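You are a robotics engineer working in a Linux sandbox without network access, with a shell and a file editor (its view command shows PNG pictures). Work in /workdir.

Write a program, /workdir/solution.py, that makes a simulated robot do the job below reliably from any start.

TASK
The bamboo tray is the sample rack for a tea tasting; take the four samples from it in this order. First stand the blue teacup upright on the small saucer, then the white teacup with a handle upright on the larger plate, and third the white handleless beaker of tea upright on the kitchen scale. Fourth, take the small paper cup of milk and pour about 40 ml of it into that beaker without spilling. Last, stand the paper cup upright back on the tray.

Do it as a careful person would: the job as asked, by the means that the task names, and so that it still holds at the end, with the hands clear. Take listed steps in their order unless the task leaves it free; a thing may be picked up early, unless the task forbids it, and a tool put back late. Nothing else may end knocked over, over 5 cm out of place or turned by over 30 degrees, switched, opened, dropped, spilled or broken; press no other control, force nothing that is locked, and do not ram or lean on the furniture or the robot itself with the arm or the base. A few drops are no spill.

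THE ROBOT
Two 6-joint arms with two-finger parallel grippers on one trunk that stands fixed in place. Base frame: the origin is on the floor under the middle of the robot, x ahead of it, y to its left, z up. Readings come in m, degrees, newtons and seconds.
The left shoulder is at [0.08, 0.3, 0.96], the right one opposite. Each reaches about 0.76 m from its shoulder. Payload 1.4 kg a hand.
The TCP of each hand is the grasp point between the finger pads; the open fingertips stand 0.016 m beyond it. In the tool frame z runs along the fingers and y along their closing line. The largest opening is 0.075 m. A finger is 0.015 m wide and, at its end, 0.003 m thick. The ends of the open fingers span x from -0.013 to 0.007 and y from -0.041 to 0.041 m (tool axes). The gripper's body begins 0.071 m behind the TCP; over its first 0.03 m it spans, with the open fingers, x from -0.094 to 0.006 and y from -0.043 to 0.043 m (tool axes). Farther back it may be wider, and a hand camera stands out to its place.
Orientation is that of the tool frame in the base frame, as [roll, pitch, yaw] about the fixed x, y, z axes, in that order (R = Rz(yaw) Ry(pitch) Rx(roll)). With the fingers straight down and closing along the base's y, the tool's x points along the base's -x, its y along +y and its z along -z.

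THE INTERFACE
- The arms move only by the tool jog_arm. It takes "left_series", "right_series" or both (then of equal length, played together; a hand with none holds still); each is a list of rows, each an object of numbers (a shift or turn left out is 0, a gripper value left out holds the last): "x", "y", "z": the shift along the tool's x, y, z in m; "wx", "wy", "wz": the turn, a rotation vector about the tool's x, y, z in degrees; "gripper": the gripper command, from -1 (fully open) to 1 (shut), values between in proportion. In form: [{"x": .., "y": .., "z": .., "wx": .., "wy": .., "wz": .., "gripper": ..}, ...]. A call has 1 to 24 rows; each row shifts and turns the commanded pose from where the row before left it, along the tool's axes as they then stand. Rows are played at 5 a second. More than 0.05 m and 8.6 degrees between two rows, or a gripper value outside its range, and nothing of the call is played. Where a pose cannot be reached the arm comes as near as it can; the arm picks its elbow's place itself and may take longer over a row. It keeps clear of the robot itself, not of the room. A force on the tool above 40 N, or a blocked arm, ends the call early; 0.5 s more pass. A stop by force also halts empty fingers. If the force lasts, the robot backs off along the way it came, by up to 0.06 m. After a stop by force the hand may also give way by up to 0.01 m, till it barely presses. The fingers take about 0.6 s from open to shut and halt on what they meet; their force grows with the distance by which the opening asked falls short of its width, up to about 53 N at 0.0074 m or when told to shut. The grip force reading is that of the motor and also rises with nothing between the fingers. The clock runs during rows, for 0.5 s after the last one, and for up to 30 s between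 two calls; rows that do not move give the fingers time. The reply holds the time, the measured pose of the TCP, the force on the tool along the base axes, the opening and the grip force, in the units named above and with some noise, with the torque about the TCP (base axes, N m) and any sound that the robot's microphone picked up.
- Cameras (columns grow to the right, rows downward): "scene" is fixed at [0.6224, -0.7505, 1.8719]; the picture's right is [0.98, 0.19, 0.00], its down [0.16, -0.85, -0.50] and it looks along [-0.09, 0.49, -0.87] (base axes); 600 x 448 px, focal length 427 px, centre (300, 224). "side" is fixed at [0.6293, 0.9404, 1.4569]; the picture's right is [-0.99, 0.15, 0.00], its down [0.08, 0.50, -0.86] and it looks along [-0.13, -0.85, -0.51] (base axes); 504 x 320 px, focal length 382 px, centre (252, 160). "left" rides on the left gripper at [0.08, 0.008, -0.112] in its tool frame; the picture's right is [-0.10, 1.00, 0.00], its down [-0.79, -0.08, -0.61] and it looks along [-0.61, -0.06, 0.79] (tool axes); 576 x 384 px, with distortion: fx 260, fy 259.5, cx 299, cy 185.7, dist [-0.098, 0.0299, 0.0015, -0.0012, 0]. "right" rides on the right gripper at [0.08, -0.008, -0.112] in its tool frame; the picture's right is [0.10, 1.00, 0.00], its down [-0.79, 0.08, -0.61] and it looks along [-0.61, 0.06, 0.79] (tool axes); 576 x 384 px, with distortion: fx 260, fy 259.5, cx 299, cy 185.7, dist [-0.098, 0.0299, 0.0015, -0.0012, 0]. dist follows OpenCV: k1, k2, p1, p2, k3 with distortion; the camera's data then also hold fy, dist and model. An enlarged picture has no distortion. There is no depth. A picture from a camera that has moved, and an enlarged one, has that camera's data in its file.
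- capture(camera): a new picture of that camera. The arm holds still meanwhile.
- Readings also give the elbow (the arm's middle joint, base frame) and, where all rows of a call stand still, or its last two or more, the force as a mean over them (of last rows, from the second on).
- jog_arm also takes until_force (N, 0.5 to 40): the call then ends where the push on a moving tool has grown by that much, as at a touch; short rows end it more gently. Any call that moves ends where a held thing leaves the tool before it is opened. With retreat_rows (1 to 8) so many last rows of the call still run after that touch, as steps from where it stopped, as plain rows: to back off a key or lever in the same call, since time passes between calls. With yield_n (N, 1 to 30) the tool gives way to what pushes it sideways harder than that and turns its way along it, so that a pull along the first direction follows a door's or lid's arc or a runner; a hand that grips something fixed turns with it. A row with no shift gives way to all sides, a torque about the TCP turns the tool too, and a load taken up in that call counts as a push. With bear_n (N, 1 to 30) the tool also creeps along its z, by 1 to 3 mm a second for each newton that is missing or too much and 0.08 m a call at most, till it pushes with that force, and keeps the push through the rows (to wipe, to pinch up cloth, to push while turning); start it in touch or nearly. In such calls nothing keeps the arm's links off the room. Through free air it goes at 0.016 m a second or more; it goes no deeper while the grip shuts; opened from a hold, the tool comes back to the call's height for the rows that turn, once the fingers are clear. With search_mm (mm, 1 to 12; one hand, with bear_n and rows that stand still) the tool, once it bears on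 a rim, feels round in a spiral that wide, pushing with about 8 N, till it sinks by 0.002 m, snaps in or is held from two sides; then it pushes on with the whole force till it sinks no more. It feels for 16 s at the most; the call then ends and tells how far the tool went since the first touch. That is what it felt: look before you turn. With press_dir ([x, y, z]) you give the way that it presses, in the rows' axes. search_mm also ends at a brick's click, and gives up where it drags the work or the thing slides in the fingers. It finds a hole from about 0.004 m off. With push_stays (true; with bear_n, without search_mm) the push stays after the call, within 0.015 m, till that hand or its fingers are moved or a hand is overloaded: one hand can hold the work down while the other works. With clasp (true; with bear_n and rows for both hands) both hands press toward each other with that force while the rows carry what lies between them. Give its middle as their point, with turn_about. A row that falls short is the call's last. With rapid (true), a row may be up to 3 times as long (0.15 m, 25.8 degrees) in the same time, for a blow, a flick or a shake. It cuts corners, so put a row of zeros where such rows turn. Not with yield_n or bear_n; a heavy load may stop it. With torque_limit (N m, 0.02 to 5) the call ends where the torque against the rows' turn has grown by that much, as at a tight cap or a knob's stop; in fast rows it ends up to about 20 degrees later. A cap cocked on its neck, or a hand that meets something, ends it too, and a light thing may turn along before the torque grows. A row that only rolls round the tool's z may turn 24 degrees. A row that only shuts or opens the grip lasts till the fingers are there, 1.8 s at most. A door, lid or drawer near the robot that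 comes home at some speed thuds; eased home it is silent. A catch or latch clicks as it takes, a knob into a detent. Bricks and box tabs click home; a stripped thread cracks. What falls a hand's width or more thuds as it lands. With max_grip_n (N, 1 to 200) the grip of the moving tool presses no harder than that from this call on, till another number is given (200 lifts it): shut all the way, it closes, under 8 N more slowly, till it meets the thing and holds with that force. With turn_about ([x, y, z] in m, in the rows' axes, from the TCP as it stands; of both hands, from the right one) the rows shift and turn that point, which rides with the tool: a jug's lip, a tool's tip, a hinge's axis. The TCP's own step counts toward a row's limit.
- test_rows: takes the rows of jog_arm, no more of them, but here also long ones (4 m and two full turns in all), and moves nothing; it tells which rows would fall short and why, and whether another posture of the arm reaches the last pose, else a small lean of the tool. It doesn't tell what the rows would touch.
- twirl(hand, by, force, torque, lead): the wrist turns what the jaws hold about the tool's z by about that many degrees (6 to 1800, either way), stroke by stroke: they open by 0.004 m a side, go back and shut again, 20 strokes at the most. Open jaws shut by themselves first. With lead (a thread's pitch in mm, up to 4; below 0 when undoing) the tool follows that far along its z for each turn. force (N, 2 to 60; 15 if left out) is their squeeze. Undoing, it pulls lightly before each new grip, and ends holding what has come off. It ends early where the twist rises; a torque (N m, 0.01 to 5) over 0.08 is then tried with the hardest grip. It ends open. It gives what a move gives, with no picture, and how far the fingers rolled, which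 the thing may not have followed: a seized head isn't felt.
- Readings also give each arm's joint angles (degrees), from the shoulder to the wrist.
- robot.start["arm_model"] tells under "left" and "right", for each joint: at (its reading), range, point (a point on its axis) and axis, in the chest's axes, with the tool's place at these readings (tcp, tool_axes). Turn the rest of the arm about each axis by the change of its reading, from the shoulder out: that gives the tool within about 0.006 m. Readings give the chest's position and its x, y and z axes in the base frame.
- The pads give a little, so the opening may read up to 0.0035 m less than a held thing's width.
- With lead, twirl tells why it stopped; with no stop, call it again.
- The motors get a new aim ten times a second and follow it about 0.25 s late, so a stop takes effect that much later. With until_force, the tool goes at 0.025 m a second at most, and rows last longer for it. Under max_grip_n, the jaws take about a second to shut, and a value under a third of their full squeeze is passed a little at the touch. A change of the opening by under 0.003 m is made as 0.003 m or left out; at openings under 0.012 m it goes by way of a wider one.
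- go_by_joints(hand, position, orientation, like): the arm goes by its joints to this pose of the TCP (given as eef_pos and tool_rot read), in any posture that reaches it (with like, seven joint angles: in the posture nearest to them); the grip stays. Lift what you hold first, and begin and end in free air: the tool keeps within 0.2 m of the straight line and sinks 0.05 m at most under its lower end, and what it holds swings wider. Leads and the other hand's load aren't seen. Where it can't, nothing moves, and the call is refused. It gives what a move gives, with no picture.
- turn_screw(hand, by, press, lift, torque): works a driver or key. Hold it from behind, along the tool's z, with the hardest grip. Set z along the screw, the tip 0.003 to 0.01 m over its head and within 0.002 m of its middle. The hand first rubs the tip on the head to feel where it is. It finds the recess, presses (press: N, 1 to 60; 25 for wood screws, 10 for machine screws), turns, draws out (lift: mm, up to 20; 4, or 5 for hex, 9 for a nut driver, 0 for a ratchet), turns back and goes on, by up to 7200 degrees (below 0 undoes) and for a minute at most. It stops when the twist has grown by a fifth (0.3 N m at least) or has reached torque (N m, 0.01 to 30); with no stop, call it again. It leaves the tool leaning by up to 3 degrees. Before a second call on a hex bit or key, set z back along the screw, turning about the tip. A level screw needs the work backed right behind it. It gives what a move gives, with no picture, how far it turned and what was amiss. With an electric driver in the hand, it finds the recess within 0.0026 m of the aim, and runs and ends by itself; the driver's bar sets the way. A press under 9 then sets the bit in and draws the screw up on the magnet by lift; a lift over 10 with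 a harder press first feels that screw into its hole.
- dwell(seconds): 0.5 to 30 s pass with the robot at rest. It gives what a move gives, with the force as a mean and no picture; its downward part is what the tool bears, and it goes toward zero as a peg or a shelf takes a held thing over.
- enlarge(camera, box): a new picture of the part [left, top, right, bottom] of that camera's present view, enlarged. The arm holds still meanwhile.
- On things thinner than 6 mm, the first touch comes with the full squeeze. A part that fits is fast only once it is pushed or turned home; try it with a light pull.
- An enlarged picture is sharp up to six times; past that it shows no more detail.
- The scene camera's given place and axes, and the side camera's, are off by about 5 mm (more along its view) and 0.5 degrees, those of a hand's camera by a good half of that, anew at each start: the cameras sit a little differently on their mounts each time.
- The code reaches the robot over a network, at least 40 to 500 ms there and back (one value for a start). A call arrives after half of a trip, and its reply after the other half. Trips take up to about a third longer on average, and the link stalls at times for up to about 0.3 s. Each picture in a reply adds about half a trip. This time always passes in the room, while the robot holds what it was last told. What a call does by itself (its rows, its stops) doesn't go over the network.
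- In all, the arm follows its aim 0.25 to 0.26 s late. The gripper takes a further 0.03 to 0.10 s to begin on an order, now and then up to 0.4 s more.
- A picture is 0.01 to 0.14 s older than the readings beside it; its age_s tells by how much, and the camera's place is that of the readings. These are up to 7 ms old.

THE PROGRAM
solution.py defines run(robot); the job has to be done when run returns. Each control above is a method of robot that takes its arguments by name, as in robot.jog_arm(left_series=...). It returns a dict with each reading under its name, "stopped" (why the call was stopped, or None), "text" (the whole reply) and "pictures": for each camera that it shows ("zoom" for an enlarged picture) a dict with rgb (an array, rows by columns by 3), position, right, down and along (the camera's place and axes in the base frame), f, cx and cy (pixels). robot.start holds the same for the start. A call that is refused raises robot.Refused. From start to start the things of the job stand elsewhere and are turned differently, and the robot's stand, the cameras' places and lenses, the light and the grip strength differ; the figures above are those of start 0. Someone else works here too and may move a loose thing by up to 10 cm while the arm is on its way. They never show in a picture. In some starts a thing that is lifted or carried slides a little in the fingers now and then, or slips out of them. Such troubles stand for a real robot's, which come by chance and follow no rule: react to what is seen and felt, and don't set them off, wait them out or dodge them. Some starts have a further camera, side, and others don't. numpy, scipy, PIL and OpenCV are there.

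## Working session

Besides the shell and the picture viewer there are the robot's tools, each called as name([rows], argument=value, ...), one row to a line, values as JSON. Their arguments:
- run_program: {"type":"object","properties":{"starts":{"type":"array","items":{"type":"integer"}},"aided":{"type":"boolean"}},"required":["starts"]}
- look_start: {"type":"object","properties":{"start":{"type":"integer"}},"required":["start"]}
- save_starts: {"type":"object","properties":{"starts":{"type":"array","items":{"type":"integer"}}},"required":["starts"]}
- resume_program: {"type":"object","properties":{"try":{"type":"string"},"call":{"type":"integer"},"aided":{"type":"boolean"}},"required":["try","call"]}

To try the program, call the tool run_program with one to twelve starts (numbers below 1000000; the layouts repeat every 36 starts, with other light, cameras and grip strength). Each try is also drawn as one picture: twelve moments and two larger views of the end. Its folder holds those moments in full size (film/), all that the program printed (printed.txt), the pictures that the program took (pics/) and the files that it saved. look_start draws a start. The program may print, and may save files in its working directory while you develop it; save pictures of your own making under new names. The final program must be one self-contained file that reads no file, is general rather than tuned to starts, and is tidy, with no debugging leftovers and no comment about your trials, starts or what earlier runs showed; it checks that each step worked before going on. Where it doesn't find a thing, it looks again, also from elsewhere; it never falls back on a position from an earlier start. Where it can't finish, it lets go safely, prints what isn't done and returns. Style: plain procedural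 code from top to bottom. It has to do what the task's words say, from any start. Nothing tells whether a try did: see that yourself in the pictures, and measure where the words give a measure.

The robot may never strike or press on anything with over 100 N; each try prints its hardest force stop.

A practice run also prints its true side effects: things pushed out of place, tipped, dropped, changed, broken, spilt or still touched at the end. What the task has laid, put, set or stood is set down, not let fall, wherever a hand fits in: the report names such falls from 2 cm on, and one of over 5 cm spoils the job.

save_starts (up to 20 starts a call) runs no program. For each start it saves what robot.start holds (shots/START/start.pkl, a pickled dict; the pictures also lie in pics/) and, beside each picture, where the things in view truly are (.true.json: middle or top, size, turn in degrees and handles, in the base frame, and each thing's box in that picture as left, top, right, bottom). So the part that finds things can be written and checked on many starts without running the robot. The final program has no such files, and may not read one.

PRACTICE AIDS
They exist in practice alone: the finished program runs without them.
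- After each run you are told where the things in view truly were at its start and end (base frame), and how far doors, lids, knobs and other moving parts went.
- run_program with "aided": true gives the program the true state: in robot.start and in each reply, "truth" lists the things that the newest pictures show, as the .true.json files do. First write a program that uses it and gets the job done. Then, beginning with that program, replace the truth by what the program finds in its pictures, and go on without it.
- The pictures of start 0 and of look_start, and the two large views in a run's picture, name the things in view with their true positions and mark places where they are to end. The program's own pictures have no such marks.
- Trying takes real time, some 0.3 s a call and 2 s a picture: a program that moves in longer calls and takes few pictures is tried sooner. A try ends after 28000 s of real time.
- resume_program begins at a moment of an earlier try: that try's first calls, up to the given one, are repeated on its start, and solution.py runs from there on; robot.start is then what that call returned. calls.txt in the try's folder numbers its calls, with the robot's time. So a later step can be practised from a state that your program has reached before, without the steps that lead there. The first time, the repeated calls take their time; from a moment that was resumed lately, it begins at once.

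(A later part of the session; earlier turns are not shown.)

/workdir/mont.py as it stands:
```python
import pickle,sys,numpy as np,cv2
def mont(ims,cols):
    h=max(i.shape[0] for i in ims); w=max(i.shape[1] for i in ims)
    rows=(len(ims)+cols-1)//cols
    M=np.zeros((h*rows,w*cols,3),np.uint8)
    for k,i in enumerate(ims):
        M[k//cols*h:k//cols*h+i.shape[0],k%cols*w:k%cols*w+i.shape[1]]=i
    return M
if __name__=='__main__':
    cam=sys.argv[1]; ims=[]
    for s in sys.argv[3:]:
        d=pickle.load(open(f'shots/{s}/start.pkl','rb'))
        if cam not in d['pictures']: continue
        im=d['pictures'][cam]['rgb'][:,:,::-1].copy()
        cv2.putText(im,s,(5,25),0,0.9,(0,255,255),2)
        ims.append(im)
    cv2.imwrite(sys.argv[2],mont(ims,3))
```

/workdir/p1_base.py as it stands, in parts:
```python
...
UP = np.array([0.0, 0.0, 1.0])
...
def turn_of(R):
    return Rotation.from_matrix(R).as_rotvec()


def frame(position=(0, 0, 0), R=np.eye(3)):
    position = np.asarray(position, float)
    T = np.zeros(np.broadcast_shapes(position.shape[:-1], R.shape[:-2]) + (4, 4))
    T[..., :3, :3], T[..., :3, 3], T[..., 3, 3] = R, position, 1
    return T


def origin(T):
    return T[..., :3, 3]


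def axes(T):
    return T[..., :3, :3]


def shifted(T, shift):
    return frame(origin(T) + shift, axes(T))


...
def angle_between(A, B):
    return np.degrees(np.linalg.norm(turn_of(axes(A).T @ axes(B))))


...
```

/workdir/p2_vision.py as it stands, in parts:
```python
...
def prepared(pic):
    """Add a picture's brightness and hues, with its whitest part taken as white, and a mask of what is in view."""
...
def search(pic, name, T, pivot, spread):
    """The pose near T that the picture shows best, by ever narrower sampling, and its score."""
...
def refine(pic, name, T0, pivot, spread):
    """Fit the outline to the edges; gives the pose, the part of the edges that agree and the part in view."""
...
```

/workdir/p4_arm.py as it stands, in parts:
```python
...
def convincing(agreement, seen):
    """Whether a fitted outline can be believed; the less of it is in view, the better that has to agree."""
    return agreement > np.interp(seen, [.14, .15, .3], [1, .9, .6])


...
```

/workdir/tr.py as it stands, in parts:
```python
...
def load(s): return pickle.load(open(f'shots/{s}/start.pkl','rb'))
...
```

```bash
cd /workdir && grep -n -E "PICK|PUT|tip |weigh|Interr|LOOKOUT| hold|lowered|shut|  z " runs/026_start109/log.txt | sed -n '/PICK paper/,$p' | cut -c1-210; cat runs/026_start109/printed.txt
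```

```text
132:[275 431s] PICK paper cup
137:[289 460s]  shut l room 54 p[ 491  138 1008] pitch 27 lag[1 1 6] r[-0.1 -1.   0.6] w6.9
139:[292 463s]  hold l room 57 p[ 490  140 1014] pitch 27 lag[ -4   2 -13] r[0.2 1.8 0.1] w6.0 cup[502 170 920] tilt 2.8 true[501 162 917] 4
142:[294 466s]  hold l room 60 p[ 488  142 1021] pitch 29 lag[-4  2 -8] r[-0.4  1.  -0.3] w5.7 cup[500 174 926] tilt 1.6 true[498 164 927] 3
145:[301 476s]  hold l room 62 p[ 511  149 1023] pitch 30 lag[ 3 -8 13] r[-1.5 -1.6 -0.6] w1.5 cup[513 185 929] tilt 2.2 true[518 171 914] 7
150:[312 491s]  hold l room 68 p[ 557  190 1030] pitch 28 lag[-6 -1 -7] r[0.2 1.3 0.2] w1.5 cup[557 223 935] tilt 3.8 true[563 212 918] 8
156:[322 504s]  hold l room 59 p[ 617  256 1032] pitch 23 lag[-2 -4  6] r[-0.6 -1.1 -0.1] w1.5 cup[623 289 937] tilt 1.5 true[627 277 922] 5
162:[335 521s]  hold l room 44 p[ 686  304 1035] pitch 22 lag[-5 -3  4] r[-0.7  0.1 -0.1] w1.5 cup[694 340 941] tilt 0.5 true[697 327 926] 5
163:[337 526s]   z 927 930 930 929 928 928 928 930 930 931 931 931 932 933 935 939 938 937 937 937 937 937 926 931 934 942 941 940 940 941 940 940 943 947
164:[339 531s]  tip 36.0 tw12 is 35.3 w1.5 room 42 lip[  2 -31  44] true lip[  9 -33  36] 32
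166:[340 531s]  hold l room 42 p[ 686  345 1090] pitch 11 lag[-3 -2 -4] r[0.3 1.  0.4] w1.5 cup[695 324 992] tilt 32.7 true[700 331 960] 32
169:[345 540s]  tip 36.0 tw12 is 35.9 w1.5 room 46 lip[  0 -33  41] true lip[  4 -39  33] 35
170:[346 542s]  tip 44.6 tw12 is 44.6 w1.5 room 44 lip[ -4 -26  50] true lip[  0 -33  44] 43
174:[351 547s]   weigh True {'before': 300, 'poured': 0, 'known': False, 'tilt': 44.6, 'camera': 'scene'}
175:[352 550s]  tip 51.7 tw12 is 51.4 w1.5 room 42 lip[ -4 -15  52] true lip[  1 -23  46] 49
179:[357 556s]   weigh True {'before': 300, 'poured': 0, 'known': False, 'tilt': 51.7, 'camera': 'scene'}
180:[358 558s]  tip 57.7 tw12 is 57.0 w1.5 room 42 lip[ -3 -14  55] true lip[  1 -22  51] 54
184:[363 564s]   weigh True {'before': 300, 'poured': 0, 'known': False, 'tilt': 57.7, 'camera': 'scene'}
185:[364 566s]  tip 63.5 tw12 is 62.9 w1.5 room 41 lip[ -3 -15  52] true lip[  2 -23  48] 59
189:[369 572s]   weigh True {'before': 300, 'poured': 0, 'known': False, 'tilt': 63.5, 'camera': 'scene'}
190:[370 574s]  tip 70.1 tw12 is 69.5 w1.2 room 39 lip[ -2 -14  49] true lip[  3 -23  46] 66
192:[371 574s]   weigh False {'before': 300, 'poured': 0, 'known': False, 'tilt': 70.1, 'camera': 'scene'}
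193:[376 589s]  tip 0.0 tw12 is 0.6 w1.2 room 48 lip[ -2 -96  45] true lip[  1 -96  33] 3
195:[377 589s]   weigh False {'before': 300, 'poured': 0, 'known': False, 'tilt': 70.1, 'camera': 'scene'}
196:[377 589s] PUT tray
199:[383 596s]  hold l room 46 p[ 683  307 1034] pitch 21 lag[-4  2  0] r[0.  0.7 0.2] w1.2 cup[692 342 940] tilt 0.4 true[692 330 928] 2
205:[394 610s]  hold l room 51 p[ 660  225 1032] pitch 22 lag[-1  1 -8] r[0.5 1.2 0. ] w1.2 cup[671 260 937] tilt 0.7 true[672 244 925] 2
211:[404 624s]  hold l room 55 p[ 631  151 1023] pitch 21 lag[  1   2 -10] r[0.7 1.4 0.3] w1.2 cup[645 185 927] tilt 0.6 true[645 172 916] 1
217:[411 634s]  hold l room 58 p[ 591   79 1022] pitch 21 lag[  3   1 -10] r[0.8 1.3 0. ] w1.2 cup[606 111 926] tilt 0.9 true[607  98 916] 1
220:[415 642s]   z 942 941 941 941 940 938 934 936 933 933 935 937 937 936 933 931 931 931 928 927 927 926 926 926 926 927 927
222:[417 642s]  hold l room 59 p[ 565   44 1023] pitch 21 lag[ 2 -1 -9] r[ 0.8  0.8 -0.1] w1.2 cup[582  75 927] tilt 0.8 true[583  61 916] 1
223:[423 652s]  lowered miss [ 2 -1 10] l room 58 p[ 565   44 1021] pitch 20 lag[ 3 -3  4] r[-0.9 -1.6 -0. ] w1.2 cup[584  75 926] tilt 1.8 true[583  61 916] 0
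228:[438 676s]   weigh True {'before': 300, 'poured': 28, 'known': True, 'tilt': 70.1, 'camera': 'scene'}
229:[438 676s] PICK paper cup
234:[454 708s]  shut l room 52 p[ 572   40 1008] pitch 27 lag[ 1 -1  8] r[ 0.  -1.5  0.3] w7.2
236:[456 709s]  hold l room 53 p[ 571   41 1017] pitch 27 lag[ -2   1 -10] r[0.  1.5 0.1] w5.7 cup[587  68 923] tilt 4.1 true[585  61 919] 5
239:[459 715s]  hold l room 50 p[ 570   41 1019] pitch 30 lag[-3  1  0] r[-0.1  0.5  0.1] w4.8 cup[591  71 927] tilt 4.7 true[588  62 921] 5
245:[469 728s]  hold l room 52 p[ 592  120 1018] pitch 35 lag[ -2  -3 -14] r[ 0.6  1.8 -0.1] w4.8 cup[605 152 926] tilt 0.6 true[605 140 922] 0
251:[478 741s]  hold l room 47 p[ 627  195 1027] pitch 35 lag[-4 -3 -2] r[-0.1  0.4  0.1] w4.8 cup[639 228 933] tilt 1.2 true[638 216 932] 0
257:[485 752s]  hold l room 18 p[ 667  268 1033] pitch 35 lag[-4 -4 -1] r[0.  0.4 0.1] w4.8 cup[677 301 939] tilt 0.7 true[677 290 937] 1
260:[490 761s]   z 932 926 924 922 922 918 920 922 924 927 934 935 926 934 934 935 936 937 939 939 938 935 953
261:[492 766s]  tip 0.0 tw12 is 1.0 w4.8 room 2 lip[-11 -97  54] true lip[ -9 -92  52] 1
262:[492 766s] PUT BACK
266:[495 768s]  hold l room 12 p[ 670  308 1031] pitch 37 lag[ -2  -2 -17] r[-0.6  2.1  0.2] w4.8 cup[677 340 935] tilt 0.9 true[678 332 931] 2
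272:[502 778s]  hold l room 49 p[ 628  246 1029] pitch 36 lag[ -2  -1 -14] r[ 0.1  1.9 -0. ] w4.8 cup[636 280 935] tilt 0.5 true[637 271 932] 2
278:[516 796s]  hold l room 40 p[ 626  164 1029] pitch 36 lag[-2  1  2] r[-0.2  0.  -0.2] w4.8 cup[636 198 934] tilt 0.6 true[636 189 932] 1
280:[521 804s]   z 935 938 938 935 934 935 938 942 939 937 931 930 932 941 939 934 921 921 924 925
282:[522 804s]  hold l room 37 p[ 625  145 1020] pitch 37 lag[-3  0 -3] r[0.2 0.7 0. ] w4.8 cup[633 178 925] tilt 0.7 true[634 168 923] 2
283:[527 812s]  lowered miss [1 0 1] l room 45 p[ 625  146 1012] pitch 34 lag[ 3 -2  3] r[-0.6 -1.5  0.2] w4.8 cup[636 177 917] tilt 1.7 true[635 168 916] 1
285:[536 827s] PICK paper cup
290:[555 864s]  shut l room 48 p[ 630  149 1009] pitch 28 lag[ 1  1 -1] r[ 0.6 -0.7  0.7] w7.5
292:[557 866s]  hold l room 49 p[ 629  149 1017] pitch 28 lag[ -3   1 -11] r[-0.   1.4  0.3] w5.4 cup[644 179 924] tilt 5.2 true[638 169 919] 8
295:[560 870s]  hold l room 44 p[ 628  149 1020] pitch 32 lag[-4  0 -1] r[-0.2  0.   0.1] w5.4 cup[637 182 928] tilt 1.7 true[634 170 926] 4
301:[567 881s]  hold l room 29 p[ 660  223 1028] pitch 34 lag[-5 -3 -2] r[0.  0.6 0.3] w5.4 cup[670 256 937] tilt 1.6 true[666 242 936] 2
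307:[574 892s]  hold l room 8 p[ 683  302 1030] pitch 35 lag[-4 -5 -3] r[-0.3  0.6  0.4] w5.4 cup[696 334 939] tilt 3.1 true[692 320 936] 2
308:[577 897s]   z 931 927 936 934 934 936 938 939 939 938 941 944 949
309:[578 899s]  tip 0.0 tw12 is 0.6 w5.4 room 3 lip[-18 -99  42] true lip[-19 -99  41] 2
310:[578 899s] PUT BACK
314:[581 901s]  hold l room 10 p[ 664  307 1030] pitch 39 lag[ -2  -3 -15] r[-0.3  2.2  0.2] w5.4 cup[670 341 938] tilt 1.9 true[670 326 936] 2
320:[588 911s]  hold l room 48 p[ 623  249 1028] pitch 38 lag[ -4   1 -14] r[ 0.1  2.  -0.3] w5.1 cup[636 279 937] tilt 2.8 true[633 270 932] 3
326:[596 924s]  hold l room 23 p[ 624  164 1027] pitch 40 lag[-4  0 -2] r[-0.2  0.4 -0.2] w5.1 cup[636 197 938] tilt 2.1 true[634 186 934] 1
328:[599 930s]   z 939 940 940 936 935 947 936 934 936 936 928 928
330:[600 930s]  hold l room 17 p[ 626  145 1017] pitch 41 lag[-4  1  0] r[-0.1  0.2 -0.3] w5.1 cup[636 177 928] tilt 0.8 true[635 166 924] 1
331:[605 938s]  lowered miss [0 0 3] l room 24 p[ 625  146 1008] pitch 41 lag[ 1 -1  3] r[-0.5 -1.1 -0.1] w5.1 cup[635 178 919] tilt 1.2 true[634 166 916] 1
333:[614 953s] PICK paper cup
338:[633 990s]  shut l room 48 p[ 629  147 1014] pitch 27 lag[ 0 -2  4] r[-0.1 -1.1  0.2] w6.0
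340:[636 992s]  hold l room 49 p[ 629  147 1024] pitch 27 lag[ -4   1 -12] r[0.  1.4 0.4] w6.0 cup[638 178 929] tilt 1.3 true[635 167 928] 5
343:[641 999s]  hold l room 47 p[ 629  146 1019] pitch 28 lag[-4 -1  1] r[-0.4  0.2  0.2] w6.0 cup[639 177 927] tilt 3.2 true[635 166 923] 4
349:[649 1012s]  hold l room 37 p[ 663  224 1026] pitch 31 lag[-5 -3 -3] r[0.1 0.4 0.2] w6.0 cup[671 258 936] tilt 2.0 true[667 243 934] 1
355:[656 1022s]  hold l room 12 p[ 686  306 1030] pitch 33 lag[-5 -4 -1] r[-0.   0.5  0.4] w6.0 cup[692 339 939] tilt 0.3 true[690 325 936] 1
356:[657 1025s]   z 932 930 928 924 930 934 934 935 934 937 938 940 939 952
357:[661 1032s]  tip 36.0 tw12 is 36.1 w6.0 room 3 lip[ -9 -33  41] true lip[ -8 -32  40] 36
359:[662 1032s]  hold l room 3 p[ 676  343 1085] pitch 20 lag[ -1  -3 -14] r[0.1 1.6 0. ] w6.0 cup[681 318 992] tilt 36.2 true[682 332 965] 36
362:[666 1039s]  tip 36.0 tw12 is 36.2 w6.0 room 3 lip[ -4 -33  42] true lip[ -7 -32  46] 36
363:[669 1045s]  tip 72.6 tw12 is 72.2 w6.0 room 18 lip[  0 -16  43] true lip[ -1 -18  48] 72
365:[670 1045s]   weigh True {'before': 300, 'poured': 45, 'known': False, 'tilt': 72.6, 'camera': 'scene'}
366:[675 1058s]  tip 0.0 tw12 is 0.8 w5.7 room 9 lip[  1 -98  43] true lip[ -3 -97  47] 1
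368:[676 1058s]   weigh False {'before': 300, 'poured': 45, 'known': False, 'tilt': 72.6, 'camera': 'scene'}
369:[676 1058s] PUT tray
372:[678 1060s]  hold l room 15 p[ 685  307 1026] pitch 33 lag[ -4   0 -13] r[-0.3  1.6  0.2] w5.7 cup[691 340 937] tilt 0.6 true[686 327 937] 1
378:[685 1071s]  hold l room 45 p[ 647  236 1023] pitch 34 lag[ -2   1 -11] r[-0.1  1.4  0.1] w5.7 cup[653 269 933] tilt 0.7 true[648 256 934] 2
384:[692 1081s]  hold l room 53 p[ 608  163 1022] pitch 34 lag[ -3   0 -10] r[0.5 1.5 0.1] w5.7 cup[617 195 931] tilt 0.5 true[612 182 934] 2
390:[699 1091s]  hold l room 52 p[ 578   88 1016] pitch 34 lag[-5  2 -9] r[0.3 1.  0.2] w5.7 cup[588 119 927] tilt 0.8 true[583 105 927] 2
393:[704 1099s]   z 935 937 937 936 933 933 933 934 932 925 924 924 924 933 925 926 926
395:[706 1099s]  hold l room 49 p[ 569   44 1015] pitch 34 lag[-3  0  0] r[ 0.   0.2 -0.1] w5.7 cup[582  75 926] tilt 0.7 true[576  61 927] 1
396:[713 1110s]  lowered miss [ 0  0 -2] l room 50 p[ 569   47 1003] pitch 33 lag[ 1 -3  4] r[-0.6 -1.3  0.1] w5.7 cup[582  77 914] tilt 1.5 true[576  62 916] 0
401:[728 1132s]   weigh True {'before': 300, 'poured': 59, 'known': True, 'tilt': 72.6, 'camera': 'scene'}
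[40]   TRUTH MOVED blue teacup [ 7  4 -2]
rejected beaker 30
rejected beaker 31
rejected beaker 32
rejected beaker 33
Interrupted: the left arm can't reach so far.
[492] PUT BACK
Interrupted: the left arm can't reach so far.
[578] PUT BACK
The scale gained 59 g of milk.
[728] END real 2156 blue [-1  0  4] t0 white[-12  -5   6] t0 beake[-41 -10  18] t0 paper[-5 -8  6] t0
```

```bash
cd /workdir && sed -n 132,168p runs/026_start109/log.txt | cut -c1-200; cat ov.py
```

```text
[275 431s] PICK paper cup
[281 444s]   sight ov35 paper cup d [0 2 1] tilt [0.8 0.1] q0.74 s0.65 
[281 444s]   shift [ 0 12  2] lean [ 0.8 -0.2 -1.3]
[286 453s]   sight ov36 paper cup d [0 2 2] tilt [0.5 0.4] q0.92 s0.72 
[286 453s]   shift [-2 11  1] lean [ 0.9 -0.7 -1.6]
[289 460s]  shut l room 54 p[ 491  138 1008] pitch 27 lag[1 1 6] r[-0.1 -1.   0.6] w6.9
[292 463s]   sight ov37 paper cup d [ 4 -3 -2] tilt [-2.1 -1.9] q0.94 s0.59 
[292 463s]  hold l room 57 p[ 490  140 1014] pitch 27 lag[ -4   2 -13] r[0.2 1.8 0.1] w6.0 cup[502 170 920] tilt 2.8 true[501 162 917] 4
[293 466s]    step [499 174 925] miss [-2  2  3] w5.7
[294 466s]   sight ov38 paper cup d [ 2  0 -1] tilt [-0.4 -1.5] q1.00 s0.59 
[294 466s]  hold l room 60 p[ 488  142 1021] pitch 29 lag[-4  2 -8] r[-0.4  1.  -0.3] w5.7 cup[500 174 926] tilt 1.6 true[498 164 927] 3
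[300 476s]    step [517 184 925] miss [ 2 -2  4] w1.5
[301 476s]   sight ov39 paper cup d [-8  4  0] tilt [0.9 2. ] q0.76 s0.56 
[301 476s]  hold l room 62 p[ 511  149 1023] pitch 30 lag[ 3 -8 13] r[-1.5 -1.6 -0.6] w1.5 cup[513 185 929] tilt 2.2 true[518 171 914] 7
[308 486s]    step [535 197 935] miss [ 0  1 -3] w1.5
[309 488s]    step [550 211 935] miss [-2 -1 -2] w1.5
[311 491s]    step [564 226 935] miss [-1 -1  0] w1.5
[312 491s]   sight ov40 paper cup d [-5 -3 -1] tilt [-1.4  3.5] q0.76 s0.56 
[312 491s]  hold l room 68 p[ 557  190 1030] pitch 28 lag[-6 -1 -7] r[0.2 1.3 0.2] w1.5 cup[557 223 935] tilt 3.8 true[563 212 918] 8
[315 496s]    step [579 244 935] miss [ 3 -1  3] w1.5
[317 499s]    step [592 260 935] miss [-1 -3  3] w1.5
[319 502s]    step [607 276 935] miss [1 0 3] w1.5
[321 504s]    step [623 290 935] miss [1 1 3] w1.5
[322 504s]   sight ov41 paper cup d [-3 -2 -1] tilt [-1.5  0.4] q0.69 s0.54 
[322 504s]  hold l room 59 p[ 617  256 1032] pitch 23 lag[-2 -4  6] r[-0.6 -1.1 -0.1] w1.5 cup[623 289 937] tilt 1.5 true[627 277 922] 5
[325 510s]    step [639 302 936] miss [ 1  1 -2] w1.5
[329 514s]    step [658 316 938] miss [1 0 3] w1.5
[330 516s]    step [676 328 938] miss [ 1 -1  3] w1.5
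[334 521s]    step [692 339 938] miss [1 0 3] w1.5
[335 521s]   sight ov42 paper cup d [0 1 0] tilt [0.5 0. ] q0.69 s0.54 
[335 521s]  hold l room 44 p[ 686  304 1035] pitch 22 lag[-5 -3  4] r[-0.7  0.1 -0.1] w1.5 cup[694 340 941] tilt 0.5 true[697 327 926] 5
[337 526s]   z 927 930 930 929 928 928 928 930 930 931 931 931 932 933 935 939 938 937 937 937 937 937 926 931 934 942 941 940 940 941 940 940 943 947
[339 531s]  tip 36.0 tw12 is 35.3 w1.5 room 42 lip[  2 -31  44] true lip[  9 -33  36] 32
[340 531s]   sight ov43 paper cup d [ 0  4 -1] tilt [-31.   -0.1] q0.67 s0.56 
[340 531s]  hold l room 42 p[ 686  345 1090] pitch 11 lag[-3 -2 -4] r[0.3 1.  0.4] w1.5 cup[695 324 992] tilt 32.7 true[700 331 960] 32
[342 531s]   sight ov44 beaker d [-5 -3  1] tilt [0.  0.6] q0.83 s0.25 
[342 531s]   shift [ 2 14  0] lean [ 1.1 -1.3 -1.4]
import sys,glob,cv2
from mont import mont
d=sys.argv[1]; k=float(sys.argv[2]); cols=int(sys.argv[3]); f=sorted(glob.glob(d+'/ov*.jpg'))
if len(sys.argv)>4: f=[f'{d}/ov{int(i):03d}.jpg' for i in sys.argv[4:]]
cv2.imwrite('v/a.png',mont([cv2.resize(cv2.imread(x),None,fx=k,fy=k,interpolation=cv2.INTER_AREA) for x in f],cols))
```

```bash
cd /workdir && python3 ov.py runs/026_start109 .8 2 38 39 40 42
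```

```text
(no output)
```

View /workdir/v/a.png

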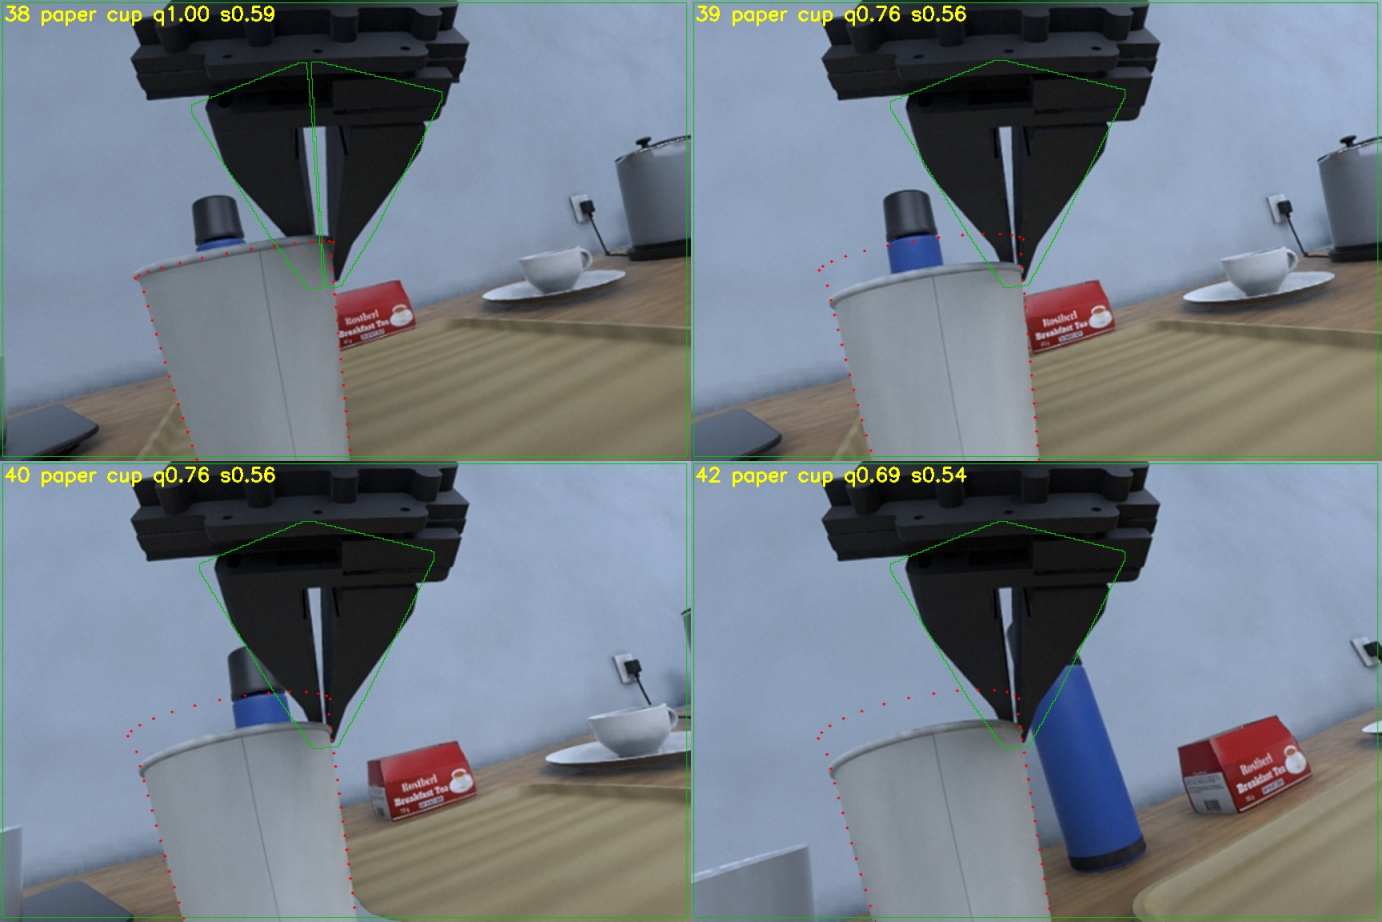

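```bash
cd /workdir && cat > hq.py <<'EOF'
import glob,re,sys,numpy as np,collections
rows=[]
for d in sorted(sum([glob.glob(f'runs/{a}_*') for a in sys.argv[1:]],[])):
    try: L=open(d+'/log.txt').read().splitlines()
    except: continue
    for i,l in enumerate(L):
        if ' hold ' in l and 'sight' in L[i-1]:
            m=re.search(r'sight ov(\d+) (.*?) d .* q([\d.]+) s([\d.]+) ?(\w*)',L[i-1]); w=float(re.search(r' w([\d.]+)',l)[1])
            c=re.search(r'cup\[(.*?)\] tilt ([\d.]+) true\[(.*?)\] (\d+)',l)
            if not c: continue
            dz=int(c[1].split()[2])-int(c[3].split()[2])
            rows.append((d[5:],int(m[1]),m[2],float(m[3]),float(m[4]),m[5],w,dz,float(c[2]),int(c[4])))
for name in ('blue teacup','white teacup','beaker','paper cup'):
    q=np.array([r[3] for r in rows if r[2]==name]); print(name,len(q),np.percentile(q,[1,5,10,25,50]).round(2), 'w',np.percentile([r[6] for r in rows if r[2]==name],[0,1,5,25,50,95,100]))
for r in rows:
    if r[3]<.85 or r[6]<3 or (abs(r[7])>9 and r[8]<20): print(*r)
EOF
python3 hq.py 023 026 022 | cut -c1-150 | head -150
```

```text
blue teacup 165 [0.83 0.89 0.91 0.93 0.96] w [4.8  5.   5.02 5.3  5.4  6.3  6.6 ]
white teacup 204 [0.67 0.7  0.77 0.84 0.9 ] w [4.2   4.203 4.8   5.7   6.3   7.7   9.7  ]
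beaker 208 [0.49 0.69 0.72 0.77 0.82] w [2.5 3.  5.3 6.6 7.  8.7 9.3]
paper cup 1102 [0.78 0.89 0.91 0.93 0.95] w [1.2 2.6 3.4 4.  4.7 6.1 7.3]
022_start180 19 white teacup 0.83 0.77  5.5 2 0.5 2
022_start180 24 white teacup 0.76 0.73  5.5 0 0.2 2
022_start180 25 white teacup 0.7 0.77  5.5 1 0.4 2
022_start180 35 beaker 0.76 0.78  7.4 2 0.5 4
022_start180 36 beaker 0.84 0.78  7.4 3 2.0 5
022_start180 38 beaker 0.84 0.78  7.4 1 0.5 4
022_start181 26 white teacup 0.76 0.74  7.0 1 1.1 2
022_start181 27 white teacup 0.83 0.77  7.0 0 1.0 1
022_start181 33 beaker 0.82 0.78  8.7 1 2.5 0
022_start181 34 beaker 0.77 0.8  8.7 3 0.8 2
022_start181 35 beaker 0.82 0.8  8.7 3 0.1 2
022_start181 37 beaker 0.79 0.78  8.4 3 1.3 3
022_start181 38 beaker 0.65 0.76  8.4 4 0.7 4
022_start181 39 beaker 0.72 0.8  8.4 3 1.1 4
022_start190 28 white teacup 0.77 0.79  5.0 2 2.5 3
022_start190 35 beaker 0.49 0.76 REJECTED 3.7 19 3.0 1
022_start190 37 beaker 0.57 0.76 REJECTED 3.7 19 1.9 2
022_start190 39 beaker 0.71 0.77  3.5 17 5.0 16
022_start190 42 beaker 0.7 0.84  3.0 15 13.1 13
022_start190 45 beaker 0.87 0.84  2.5 1 4.0 2
022_start190 46 beaker 0.84 0.84  2.5 1 0.4 3
022_start190 61 paper cup 0.94 0.78  4.0 14 7.2 9
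022_start190 83 paper cup 0.97 0.78  4.0 14 9.5 10
022_start191 21 white teacup 0.83 0.77  7.0 5 3.3 3
022_start191 27 beaker 0.77 0.8  8.2 2 2.3 1
022_start191 28 beaker 0.74 0.8  8.2 4 1.0 2
022_start191 29 beaker 0.82 0.8  8.2 4 0.7 3
022_start191 30 beaker 0.77 0.8  8.2 4 1.3 3
022_start191 32 beaker 0.77 0.8  8.2 3 0.3 3
022_start192 5 blue teacup 0.81 0.75  5.4 3 3.2 2
022_start192 31 beaker 0.79 0.71  6.2 -1 0.4 0
022_start192 34 beaker 0.81 0.71  6.2 0 1.3 1
022_start193 24 white teacup 0.83 0.77  6.2 1 0.9 1
022_start193 31 beaker 0.79 0.78  7.1 1 1.0 1
022_start193 32 beaker 0.76 0.78  7.1 2 0.5 1
022_start193 33 beaker 0.73 0.76  7.1 1 1.2 1
022_start193 34 beaker 0.76 0.78  7.1 2 1.0 2
022_start193 35 beaker 0.79 0.78  7.1 3 1.4 3
022_start193 36 beaker 0.76 0.78  7.1 2 0.5 3
022_start194 5 blue teacup 0.83 0.73  5.0 1 0.5 0
022_start194 15 white teacup 0.8 0.77  7.2 1 0.4 2
022_start194 20 white teacup 0.83 0.77  7.0 3 2.1 3
022_start194 25 beaker 0.84 0.76  7.2 2 2.5 3
022_start194 28 beaker 0.79 0.78  7.2 5 0.9 5
022_start194 32 beaker 0.85 0.73  6.9 -15 0.9 1
022_start194 33 beaker 0.81 0.73  6.9 -14 0.5 1
022_start194 34 beaker 0.83 0.73  6.7 -14 1.1 1
022_start194 35 beaker 0.87 0.74  6.7 -16 0.2 0
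022_start194 36 beaker 0.89 0.73  6.7 -15 0.4 1
022_start194 37 beaker 0.87 0.74  6.7 -13 0.4 1
022_start194 38 beaker 0.85 0.75  6.7 -13 0.5 1
022_start194 54 paper cup 0.95 0.69  4.6 -10 0.3 0
022_start194 62 paper cup 0.96 0.67  4.5 -10 0.9 1
022_start195 19 white teacup 0.75 0.76  5.0 1 0.3 1
022_start195 21 white teacup 0.7 0.77  5.0 2 1.3 3
022_start195 22 white teacup 0.67 0.77  5.0 2 0.7 2
022_start195 27 beaker 0.77 0.77  5.3 2 2.3 2
022_start195 29 beaker 0.82 0.75  5.3 2 0.9 2
022_start195 30 beaker 0.74 0.74  5.3 2 0.5 3
022_start195 31 beaker 0.79 0.78  5.3 4 1.0 3
023_start182 26 white teacup 0.83 0.77  7.2 1 3.1 4
023_start182 27 white teacup 0.77 0.77  7.0 2 2.6 4
023_start182 35 beaker 0.84 0.78  7.3 1 0.9 3
023_start182 36 beaker 0.76 0.78  7.3 2 1.0 3
023_start182 44 beaker 0.79 0.8  6.6 5 1.6 6
023_start182 45 beaker 0.75 0.75  6.0 8 5.8 8
023_start183 27 white teacup 0.84 0.79  5.5 0 0.4 2
023_start183 28 white teacup 0.77 0.79  5.5 2 1.2 2
023_start183 35 beaker 0.81 0.76  7.6 2 1.9 3
023_start183 36 beaker 0.79 0.78  7.6 3 1.4 5
023_start183 37 beaker 0.79 0.78  7.6 4 1.2 5
023_start183 40 beaker 0.74 0.78  7.3 2 0.5 5
023_start184 25 white teacup 0.83 0.77  4.5 7 4.0 5
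023_start184 28 white teacup 0.97 0.77  4.2 11 3.5 7
023_start184 29 white teacup 0.9 0.77  4.2 13 0.5 9
023_start184 30 white teacup 0.93 0.77  4.2 14 1.3 9
023_start184 40 white teacup 0.77 0.77  5.7 4 2.7 4
023_start184 41 white teacup 0.84 0.79  5.7 4 3.4 5
023_start184 45 beaker 0.74 0.78  9.3 0 3.9 1
023_start184 46 beaker 0.72 0.8  9.3 2 1.5 3
023_start184 47 beaker 0.69 0.8  9.3 3 0.3 5
023_start184 48 beaker 0.79 0.8  9.3 2 0.1 5
023_start184 51 beaker 0.67 0.8  9.3 3 1.3 5
023_start184 64 paper cup 0.97 0.71  4.2 14 3.6 6
023_start184 65 paper cup 0.97 0.71  4.2 11 1.0 4
023_start184 66 paper cup 0.93 0.71  4.2 10 0.7 3
023_start184 67 paper cup 0.93 0.71  4.2 10 1.5 3
023_start184 68 paper cup 0.9 0.71  4.2 10 0.3 2
023_start184 69 paper cup 0.98 0.71  4.2 11 0.1 2
023_start184 70 paper cup 0.98 0.71  4.2 11 0.2 2
023_start185 25 white teacup 0.83 0.77  7.0 6 3.2 4
023_start185 26 white teacup 0.83 0.77  7.0 5 2.3 4
023_start185 37 beaker 0.8 0.75  6.8 2 0.5 2
023_start187 38 beaker 0.84 0.75  6.6 2 0.8 1
023_start187 39 beaker 0.78 0.74  6.6 3 1.9 2
023_start187 41 beaker 0.81 0.73  6.6 2 1.5 1
023_start189 36 beaker 0.81 0.73  6.6 2 0.4 2
023_start189 37 beaker 0.83 0.73  6.5 3 2.0 2
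023_start189 358 paper cup 0.99 0.83  2.6 3 0.9 4
023_start189 359 paper cup 0.97 0.82  2.6 3 0.2 3
023_start189 360 paper cup 0.93 0.82  2.6 3 0.3 2
023_start189 361 paper cup 0.97 0.82  2.6 4 0.2 2
023_start189 362 paper cup 0.99 0.82  2.6 5 0.5 1
023_start189 363 paper cup 0.99 0.82  2.6 5 0.5 1
023_start189 364 paper cup 0.99 0.82  2.6 4 0.5 0
023_start190 28 white teacup 0.84 0.79  7.0 1 2.0 2
023_start190 30 white teacup 0.8 0.77  7.0 1 0.5 1
023_start190 31 white teacup 0.71 0.79  7.0 0 1.1 1
023_start190 37 beaker 0.81 0.76  7.5 -1 3.1 0
023_start190 38 beaker 0.82 0.8  7.5 1 1.6 3
023_start190 53 beaker 0.84 0.76  7.7 3 1.9 11
023_start190 55 beaker 0.68 0.76  6.7 4 0.8 11
023_start190 57 beaker 0.75 0.77  6.7 1 1.9 11
023_start190 58 beaker 0.8 0.74  6.7 0 2.0 10
023_start190 59 beaker 0.79 0.77  6.7 3 0.3 12
023_start190 60 beaker 0.7 0.77  6.7 2 1.2 12
023_start190 61 beaker 0.72 0.74  6.7 0 1.5 11
023_start192 20 white teacup 0.81 0.79  5.1 3 3.7 4
023_start192 31 beaker 0.81 0.71  7.0 1 0.4 2
023_start192 34 beaker 0.84 0.7  7.0 0 2.4 2
023_start195 16 white teacup 0.84 0.79  7.0 6 3.0 5
023_start195 22 white teacup 0.77 0.79  7.0 1 0.3 1
023_start195 23 white teacup 0.77 0.79  7.0 1 0.2 1
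023_start195 27 beaker 0.79 0.78  7.0 1 0.9 1
023_start195 30 beaker 0.76 0.78  7.0 0 1.3 1
023_start195 31 beaker 0.76 0.78  6.8 2 0.7 3
023_start195 32 beaker 0.79 0.78  6.8 4 0.5 4
023_start195 34 beaker 0.76 0.78  6.8 3 2.0 4
023_start196 25 white teacup 0.78 0.73  6.3 1 0.4 2
023_start196 26 white teacup 0.7 0.73  6.3 0 0.9 1
023_start196 30 beaker 0.79 0.78  7.8 -1 2.7 0
023_start196 32 beaker 0.74 0.78  7.8 0 0.2 3
023_start196 34 beaker 0.84 0.76  7.8 2 0.8 4
023_start196 35 beaker 0.84 0.78  7.8 2 0.4 4
026_start108 17 white teacup 0.76 0.73  6.2 1 1.7 2
026_start108 22 white teacup 0.67 0.77  6.2 4 2.1 4
026_start108 23 white teacup 0.7 0.77  6.2 4 1.3 3
026_start108 29 beaker 0.82 0.78  7.7 2 0.8 3
026_start108 30 beaker 0.76 0.78  7.7 1 2.2 3
026_start108 31 beaker 0.76 0.78  7.7 2 0.7 4
026_start108 32 beaker 0.84 0.78  7.7 0 1.0 4
026_start108 33 beaker 0.61 0.78  7.7 1 1.4 5
026_start109 20 white teacup 0.77 0.77  6.6 0 1.0 2
026_start109 21 white teacup 0.68 0.79  6.6 0 0.2 1
026_start109 25 beaker 0.79 0.78  7.5 2 3.2 2
026_start109 26 beaker 0.76 0.76  7.5 5 0.5 5
```

```bash
cd /workdir && cat lib.py && cat > hq2.py <<'EOF'
from lib import *
import glob,re,sys,pickle,time
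from multiprocessing import Pool
def sight2(pic, name, T, pivot, slack, tilts):
    spread, fits = np.array([slack, slack, slack, *np.radians(tilts), 0]), []
    for rise in slack * np.array([0, -1, 1, -2, 2]):
        guess, score = search(pic, name, shifted(T, rise * UP), pivot, spread * [1, 1, .33, 1, 1, 1])
        guess, agreement, seen = refine(pic, name, guess, pivot, np.minimum(spread, [.005] * 3 + [.03] * 3))
        change = np.linalg.inv(pivot) @ guess @ np.linalg.inv(T) @ pivot
        oddness = ((np.append(origin(change), turn_of(axes(change)))[:5] / spread[:5]) ** 2).sum()
        fits.append(((agreement + score / 2 - .01 * oddness) * convincing(agreement, seen), guess,agreement))
    return max(fits, key=lambda fit: fit[0])
rows=[]
for d in sorted(sum([glob.glob(f'runs/{a}_*') for a in sys.argv[1:]],[])):
    try: L=open(d+'/log.txt').read().splitlines()
    except: continue
    for i,l in enumerate(L):
        if ' hold ' in l and 'sight' in L[i-1] and 'REJ' not in L[i-2]:
            m=re.search(r'sight ov(\d+) (.*?) d .* q([\d.]+) s([\d.]+) ?(\w*)',L[i-1])
            c=re.search(r'cup\[(.*?)\] tilt ([\d.]+) true\[(.*?)\] (\d+)',l)
            if c and float(m[3])<.88: rows.append((d,int(m[1]),int(c[1].split()[2])-int(c[3].split()[2])))
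def one(r):
    try: pic,name,T,a,res,tr=pickle.load(open(f'{r[0]}/sight{r[1]:03d}.pkl','rb'))
    except FileNotFoundError: return None
    pic=dict(prepared(pic),clear=pic['clear']); t=time.time()
    m1,T1,q1=sight2(pic,name,T,a[0],.0015,(2.5,1.5)); m2,T2,q2=sight2(pic,name,T@frame(-.01*UP),a[0],.005,(10,8))
    return f"{r[0][5:]} {r[1]} {name} dz{r[2]} m1 {m1:.2f} q{q1:.2f} m2 {m2:.2f} q{q2:.2f} d{((origin(T2)-origin(T1))*1000).round().astype(int)} ang {angle_between(T1,T2):.1f} t{time.time()-t:.1f} {'<<<' if m2>m1+.05 else ''}"
if __name__=='__main__':
    with Pool(2) as p:
        for s in p.imap(one,rows):
            if s: print(s,flush=True)
EOF
OMP_NUM_THREADS=1 timeout 560 python3 hq2.py 026 023 > hq2.txt; wc -l hq2.txt; grep '<<<' hq2.txt; awk '{print}' hq2.txt | shuf -n 25 --random-source=hq2.py
```

```text
import sys,time,json,glob,os
os.environ['OPENBLAS_NUM_THREADS']='1'
for _f in ('p1_base.py','p2_vision.py','p2b_display.py','p3_plan.py','p4_arm.py','p5_job.py'): exec(open('/workdir/'+_f).read())
from tr import truth,load,ALL
from mont import mont
np.set_printoptions(suppress=True,linewidth=200,precision=3)
NM={'blue':'blue teacup','white':'white teacup','paper':'paper cup'}
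def world(s):
    T=truth(s); return {NM.get(k,k):frame(v[0],spin_about('z',v[1])) for k,v in T.items() if k!='kettle'}
def loadpic(f):
    j=json.load(open(f[:-4]+'.json')); j={k:(np.array(v) if isinstance(v,list) else v) for k,v in j.items()}; j['rgb']=cv2.imread(f)[:,:,::-1].copy(); return j
def mk(n): return {'side':n,'base':np.array([.06,.3 if n=='left' else -.3,.96]),'shift':np.array([.002,0,-.01]),'lean':spin([0,.06,0]),'trim':nominal_trim(None),'load':None,'hold':None,'gap':CARRY_GAP}
def desc(arm,T):
    z=T[:3,2]; return f"p{np.degrees(np.arcsin(-z[2])):.0f} h{heading_of(z)-heading_of(origin(T)-arm['base']):+.0f}"
221 hq2.txt
023_start182 45 beaker dz8 m1 0.97 q0.63 m2 1.30 q0.84 d[ 7 -6  0] ang 8.9 t1.4 <<<
023_start182 59 beaker dz9 m1 0.88 q0.86 m2 1.38 q0.88 d[0 0 0] ang 0.5 t2.2 <<<
023_start184 45 beaker dz0 m1 1.08 q0.76 m2 1.17 q0.74 d[0 0 0] ang 0.6 t1.3 <<<
023_start187 16 white teacup dz3 m1 1.19 q0.87 m2 1.29 q0.87 d[-1  0  0] ang 1.5 t1.6 <<<
023_start187 39 beaker dz3 m1 1.20 q0.77 m2 1.25 q0.80 d[ 5 -2  0] ang 7.9 t2.0 <<<
023_start190 55 beaker dz4 m1 1.11 q0.74 m2 1.28 q0.83 d[ 1 -1  2] ang 4.2 t2.3 <<<
023_start195 16 white teacup dz6 m1 1.03 q0.77 m2 1.14 q0.80 d[ 0  1 -1] ang 2.6 t1.4 <<<
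026_start109 16 white teacup dz2 m1 1.07 q0.80 m2 1.20 q0.83 d[0 1 0] ang 1.9 t1.4 <<<
026_start109 39 paper cup dz15 m1 1.04 q0.73 m2 1.38 q0.91 d[ 0  1 -9] ang 3.0 t2.0 <<<
026_start109 40 paper cup dz17 m1 1.14 q0.76 m2 1.42 q1.00 d[  1   0 -12] ang 3.8 t1.9 <<<
026_start109 41 paper cup dz15 m1 1.08 q0.66 m2 1.41 q0.97 d[  0   1 -11] ang 4.5 t1.9 <<<
026_start109 42 paper cup dz15 m1 1.09 q0.69 m2 1.40 q1.00 d[  0   1 -12] ang 4.1 t1.8 <<<
026_start109 43 paper cup dz32 m1 1.10 q0.70 m2 1.45 q1.00 d[ 4 -6 -9] ang 1.1 t2.0 <<<
026_start109 45 paper cup dz12 m1 1.11 q0.70 m2 1.42 q1.00 d[  3   0 -13] ang 2.3 t1.9 <<<
026_start109 46 paper cup dz12 m1 1.18 q0.76 m2 1.43 q0.97 d[  6   0 -11] ang 1.0 t1.9 <<<
026_start109 47 paper cup dz11 m1 1.16 q0.73 m2 1.35 q0.91 d[  3   0 -11] ang 1.6 t1.5 <<<
026_start109 48 paper cup dz10 m1 1.21 q0.75 m2 1.48 q0.97 d[ 5 -1 -9] ang 0.5 t1.5 <<<
026_start109 49 paper cup dz11 m1 1.11 q0.69 m2 1.45 q1.00 d[  6  -2 -11] ang 0.5 t1.7 <<<
026_start109 66 paper cup dz5 m1 1.15 q0.78 m2 1.40 q1.00 d[ 3 -1  3] ang 4.3 t1.5 <<<
026_start109 78 paper cup dz1 m1 1.14 q0.80 m2 1.21 q0.86 d[0 0 0] ang 0.6 t1.9 <<<
026_start182 5 blue teacup dz2 m1 1.04 q0.91 m2 1.32 q0.93 d[0 0 0] ang 0.5 t1.8 <<<
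026_start182 17 white teacup dz4 m1 1.24 q0.87 m2 1.29 q0.87 d[0 0 0] ang 0.5 t1.6 <<<
026_start184 16 white teacup dz3 m1 1.13 q0.83 m2 1.31 q0.97 d[0 2 0] ang 2.7 t1.5 <<<
026_start184 21 white teacup dz6 m1 1.03 q0.73 m2 1.08 q0.69 d[ 2 -1 -1] ang 1.9 t1.1 <<<
026_start187 16 white teacup dz4 m1 1.21 q0.87 m2 1.29 q0.87 d[ 1  0 -1] ang 1.8 t1.8 <<<
026_start187 38 paper cup dz9 m1 0.98 q0.61 m2 1.38 q0.90 d[  5   0 -10] ang 0.7 t2.3 <<<
026_start189 73 paper cup dz2 m1 1.25 q0.83 m2 1.34 q0.88 d[ 1  0 -1] ang 1.7 t2.5 <<<
026_start190 37 beaker dz5 m1 1.13 q0.70 m2 1.30 q0.83 d[-4  1 -3] ang 4.2 t2.0 <<<
026_start6 5 blue teacup dz4 m1 1.12 q0.94 m2 1.33 q0.98 d[ 4  0 -5] ang 6.4 t1.9 <<<
023_start185 40 beaker dz2 m1 1.31 q0.81 m2 1.36 q0.88 d[ 0 -1  0] ang 0.8 t2.2 
023_start185 41 beaker dz3 m1 1.37 q0.87 m2 1.34 q0.87 d[0 0 0] ang 0.0 t2.2 
023_start190 22 white teacup dz2 m1 1.36 q0.90 m2 1.26 q0.83 d[0 0 0] ang 0.7 t1.4 
026_start109 16 white teacup dz2 m1 1.07 q0.80 m2 1.20 q0.83 d[0 1 0] ang 1.9 t1.4 <<<
023_start182 33 beaker dz0 m1 1.33 q0.87 m2 1.28 q0.84 d[0 2 0] ang 2.0 t1.9 
026_start108 23 white teacup dz4 m1 1.10 q0.76 m2 1.11 q0.74 d[ 1 -3 -1] ang 3.6 t1.8 
023_start187 40 beaker dz2 m1 1.38 q0.87 m2 1.19 q0.75 d[ 4 -1 -2] ang 3.4 t2.0 
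026_start108 17 white teacup dz1 m1 1.19 q0.85 m2 1.14 q0.78 d[-1 -1  0] ang 1.3 t1.6 
023_start190 30 white teacup dz1 m1 1.20 q0.80 m2 1.17 q0.80 d[0 0 0] ang 0.1 t1.6 
023_start187 36 beaker dz1 m1 1.36 q0.89 m2 1.24 q0.79 d[-2  0 -1] ang 3.8 t2.0 
023_start195 27 beaker dz1 m1 1.25 q0.82 m2 1.13 q0.76 d[0 0 1] ang 2.1 t2.0 
026_start116 28 beaker dz3 m1 1.26 q0.79 m2 1.23 q0.78 d[ 0 -2  0] ang 2.1 t1.7 
023_start187 16 white teacup dz3 m1 1.19 q0.87 m2 1.29 q0.87 d[-1  0  0] ang 1.5 t1.6 <<<
023_start184 40 white teacup dz4 m1 1.16 q0.74 m2 1.07 q0.71 d[0 0 0] ang 0.4 t1.5 
026_start108 29 beaker dz2 m1 1.32 q0.84 m2 1.24 q0.82 d[0 0 0] ang 0.8 t1.7 
026_start187 16 white teacup dz4 m1 1.21 q0.87 m2 1.29 q0.87 d[ 1  0 -1] ang 1.8 t1.8 <<<
023_start190 31 white teacup dz0 m1 1.07 q0.67 m2 1.04 q0.68 d[0 0 0] ang 0.4 t1.6 
023_start192 20 white teacup dz3 m1 1.20 q0.81 m2 1.21 q0.85 d[0 0 1] ang 1.6 t1.6 
026_start109 40 paper cup dz17 m1 1.14 q0.76 m2 1.42 q1.00 d[  1   0 -12] ang 3.8 t1.9 <<<
023_start196 35 beaker dz2 m1 1.28 q0.82 m2 1.28 q0.84 d[0 0 0] ang 0.3 t1.8 
023_start190 57 beaker dz1 m1 1.18 q0.77 m2 1.21 q0.76 d[1 0 3] ang 5.5 t1.8 
023_start183 34 beaker dz1 m1 1.25 q0.79 m2 1.24 q0.82 d[0 1 0] ang 1.1 t1.9 
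023_start184 39 white teacup dz2 m1 1.34 q0.87 m2 1.33 q0.90 d[ 0 -1  0] ang 0.8 t1.5 
023_start189 427 paper cup dz0 m1 1.41 q0.87 m2 1.34 q0.84 d[0 0 1] ang 0.3 t1.8 
023_start189 599 paper cup dz0 m1 1.33 q0.86 m2 1.34 q0.88 d[0 0 0] ang 0.1 t2.2 
```

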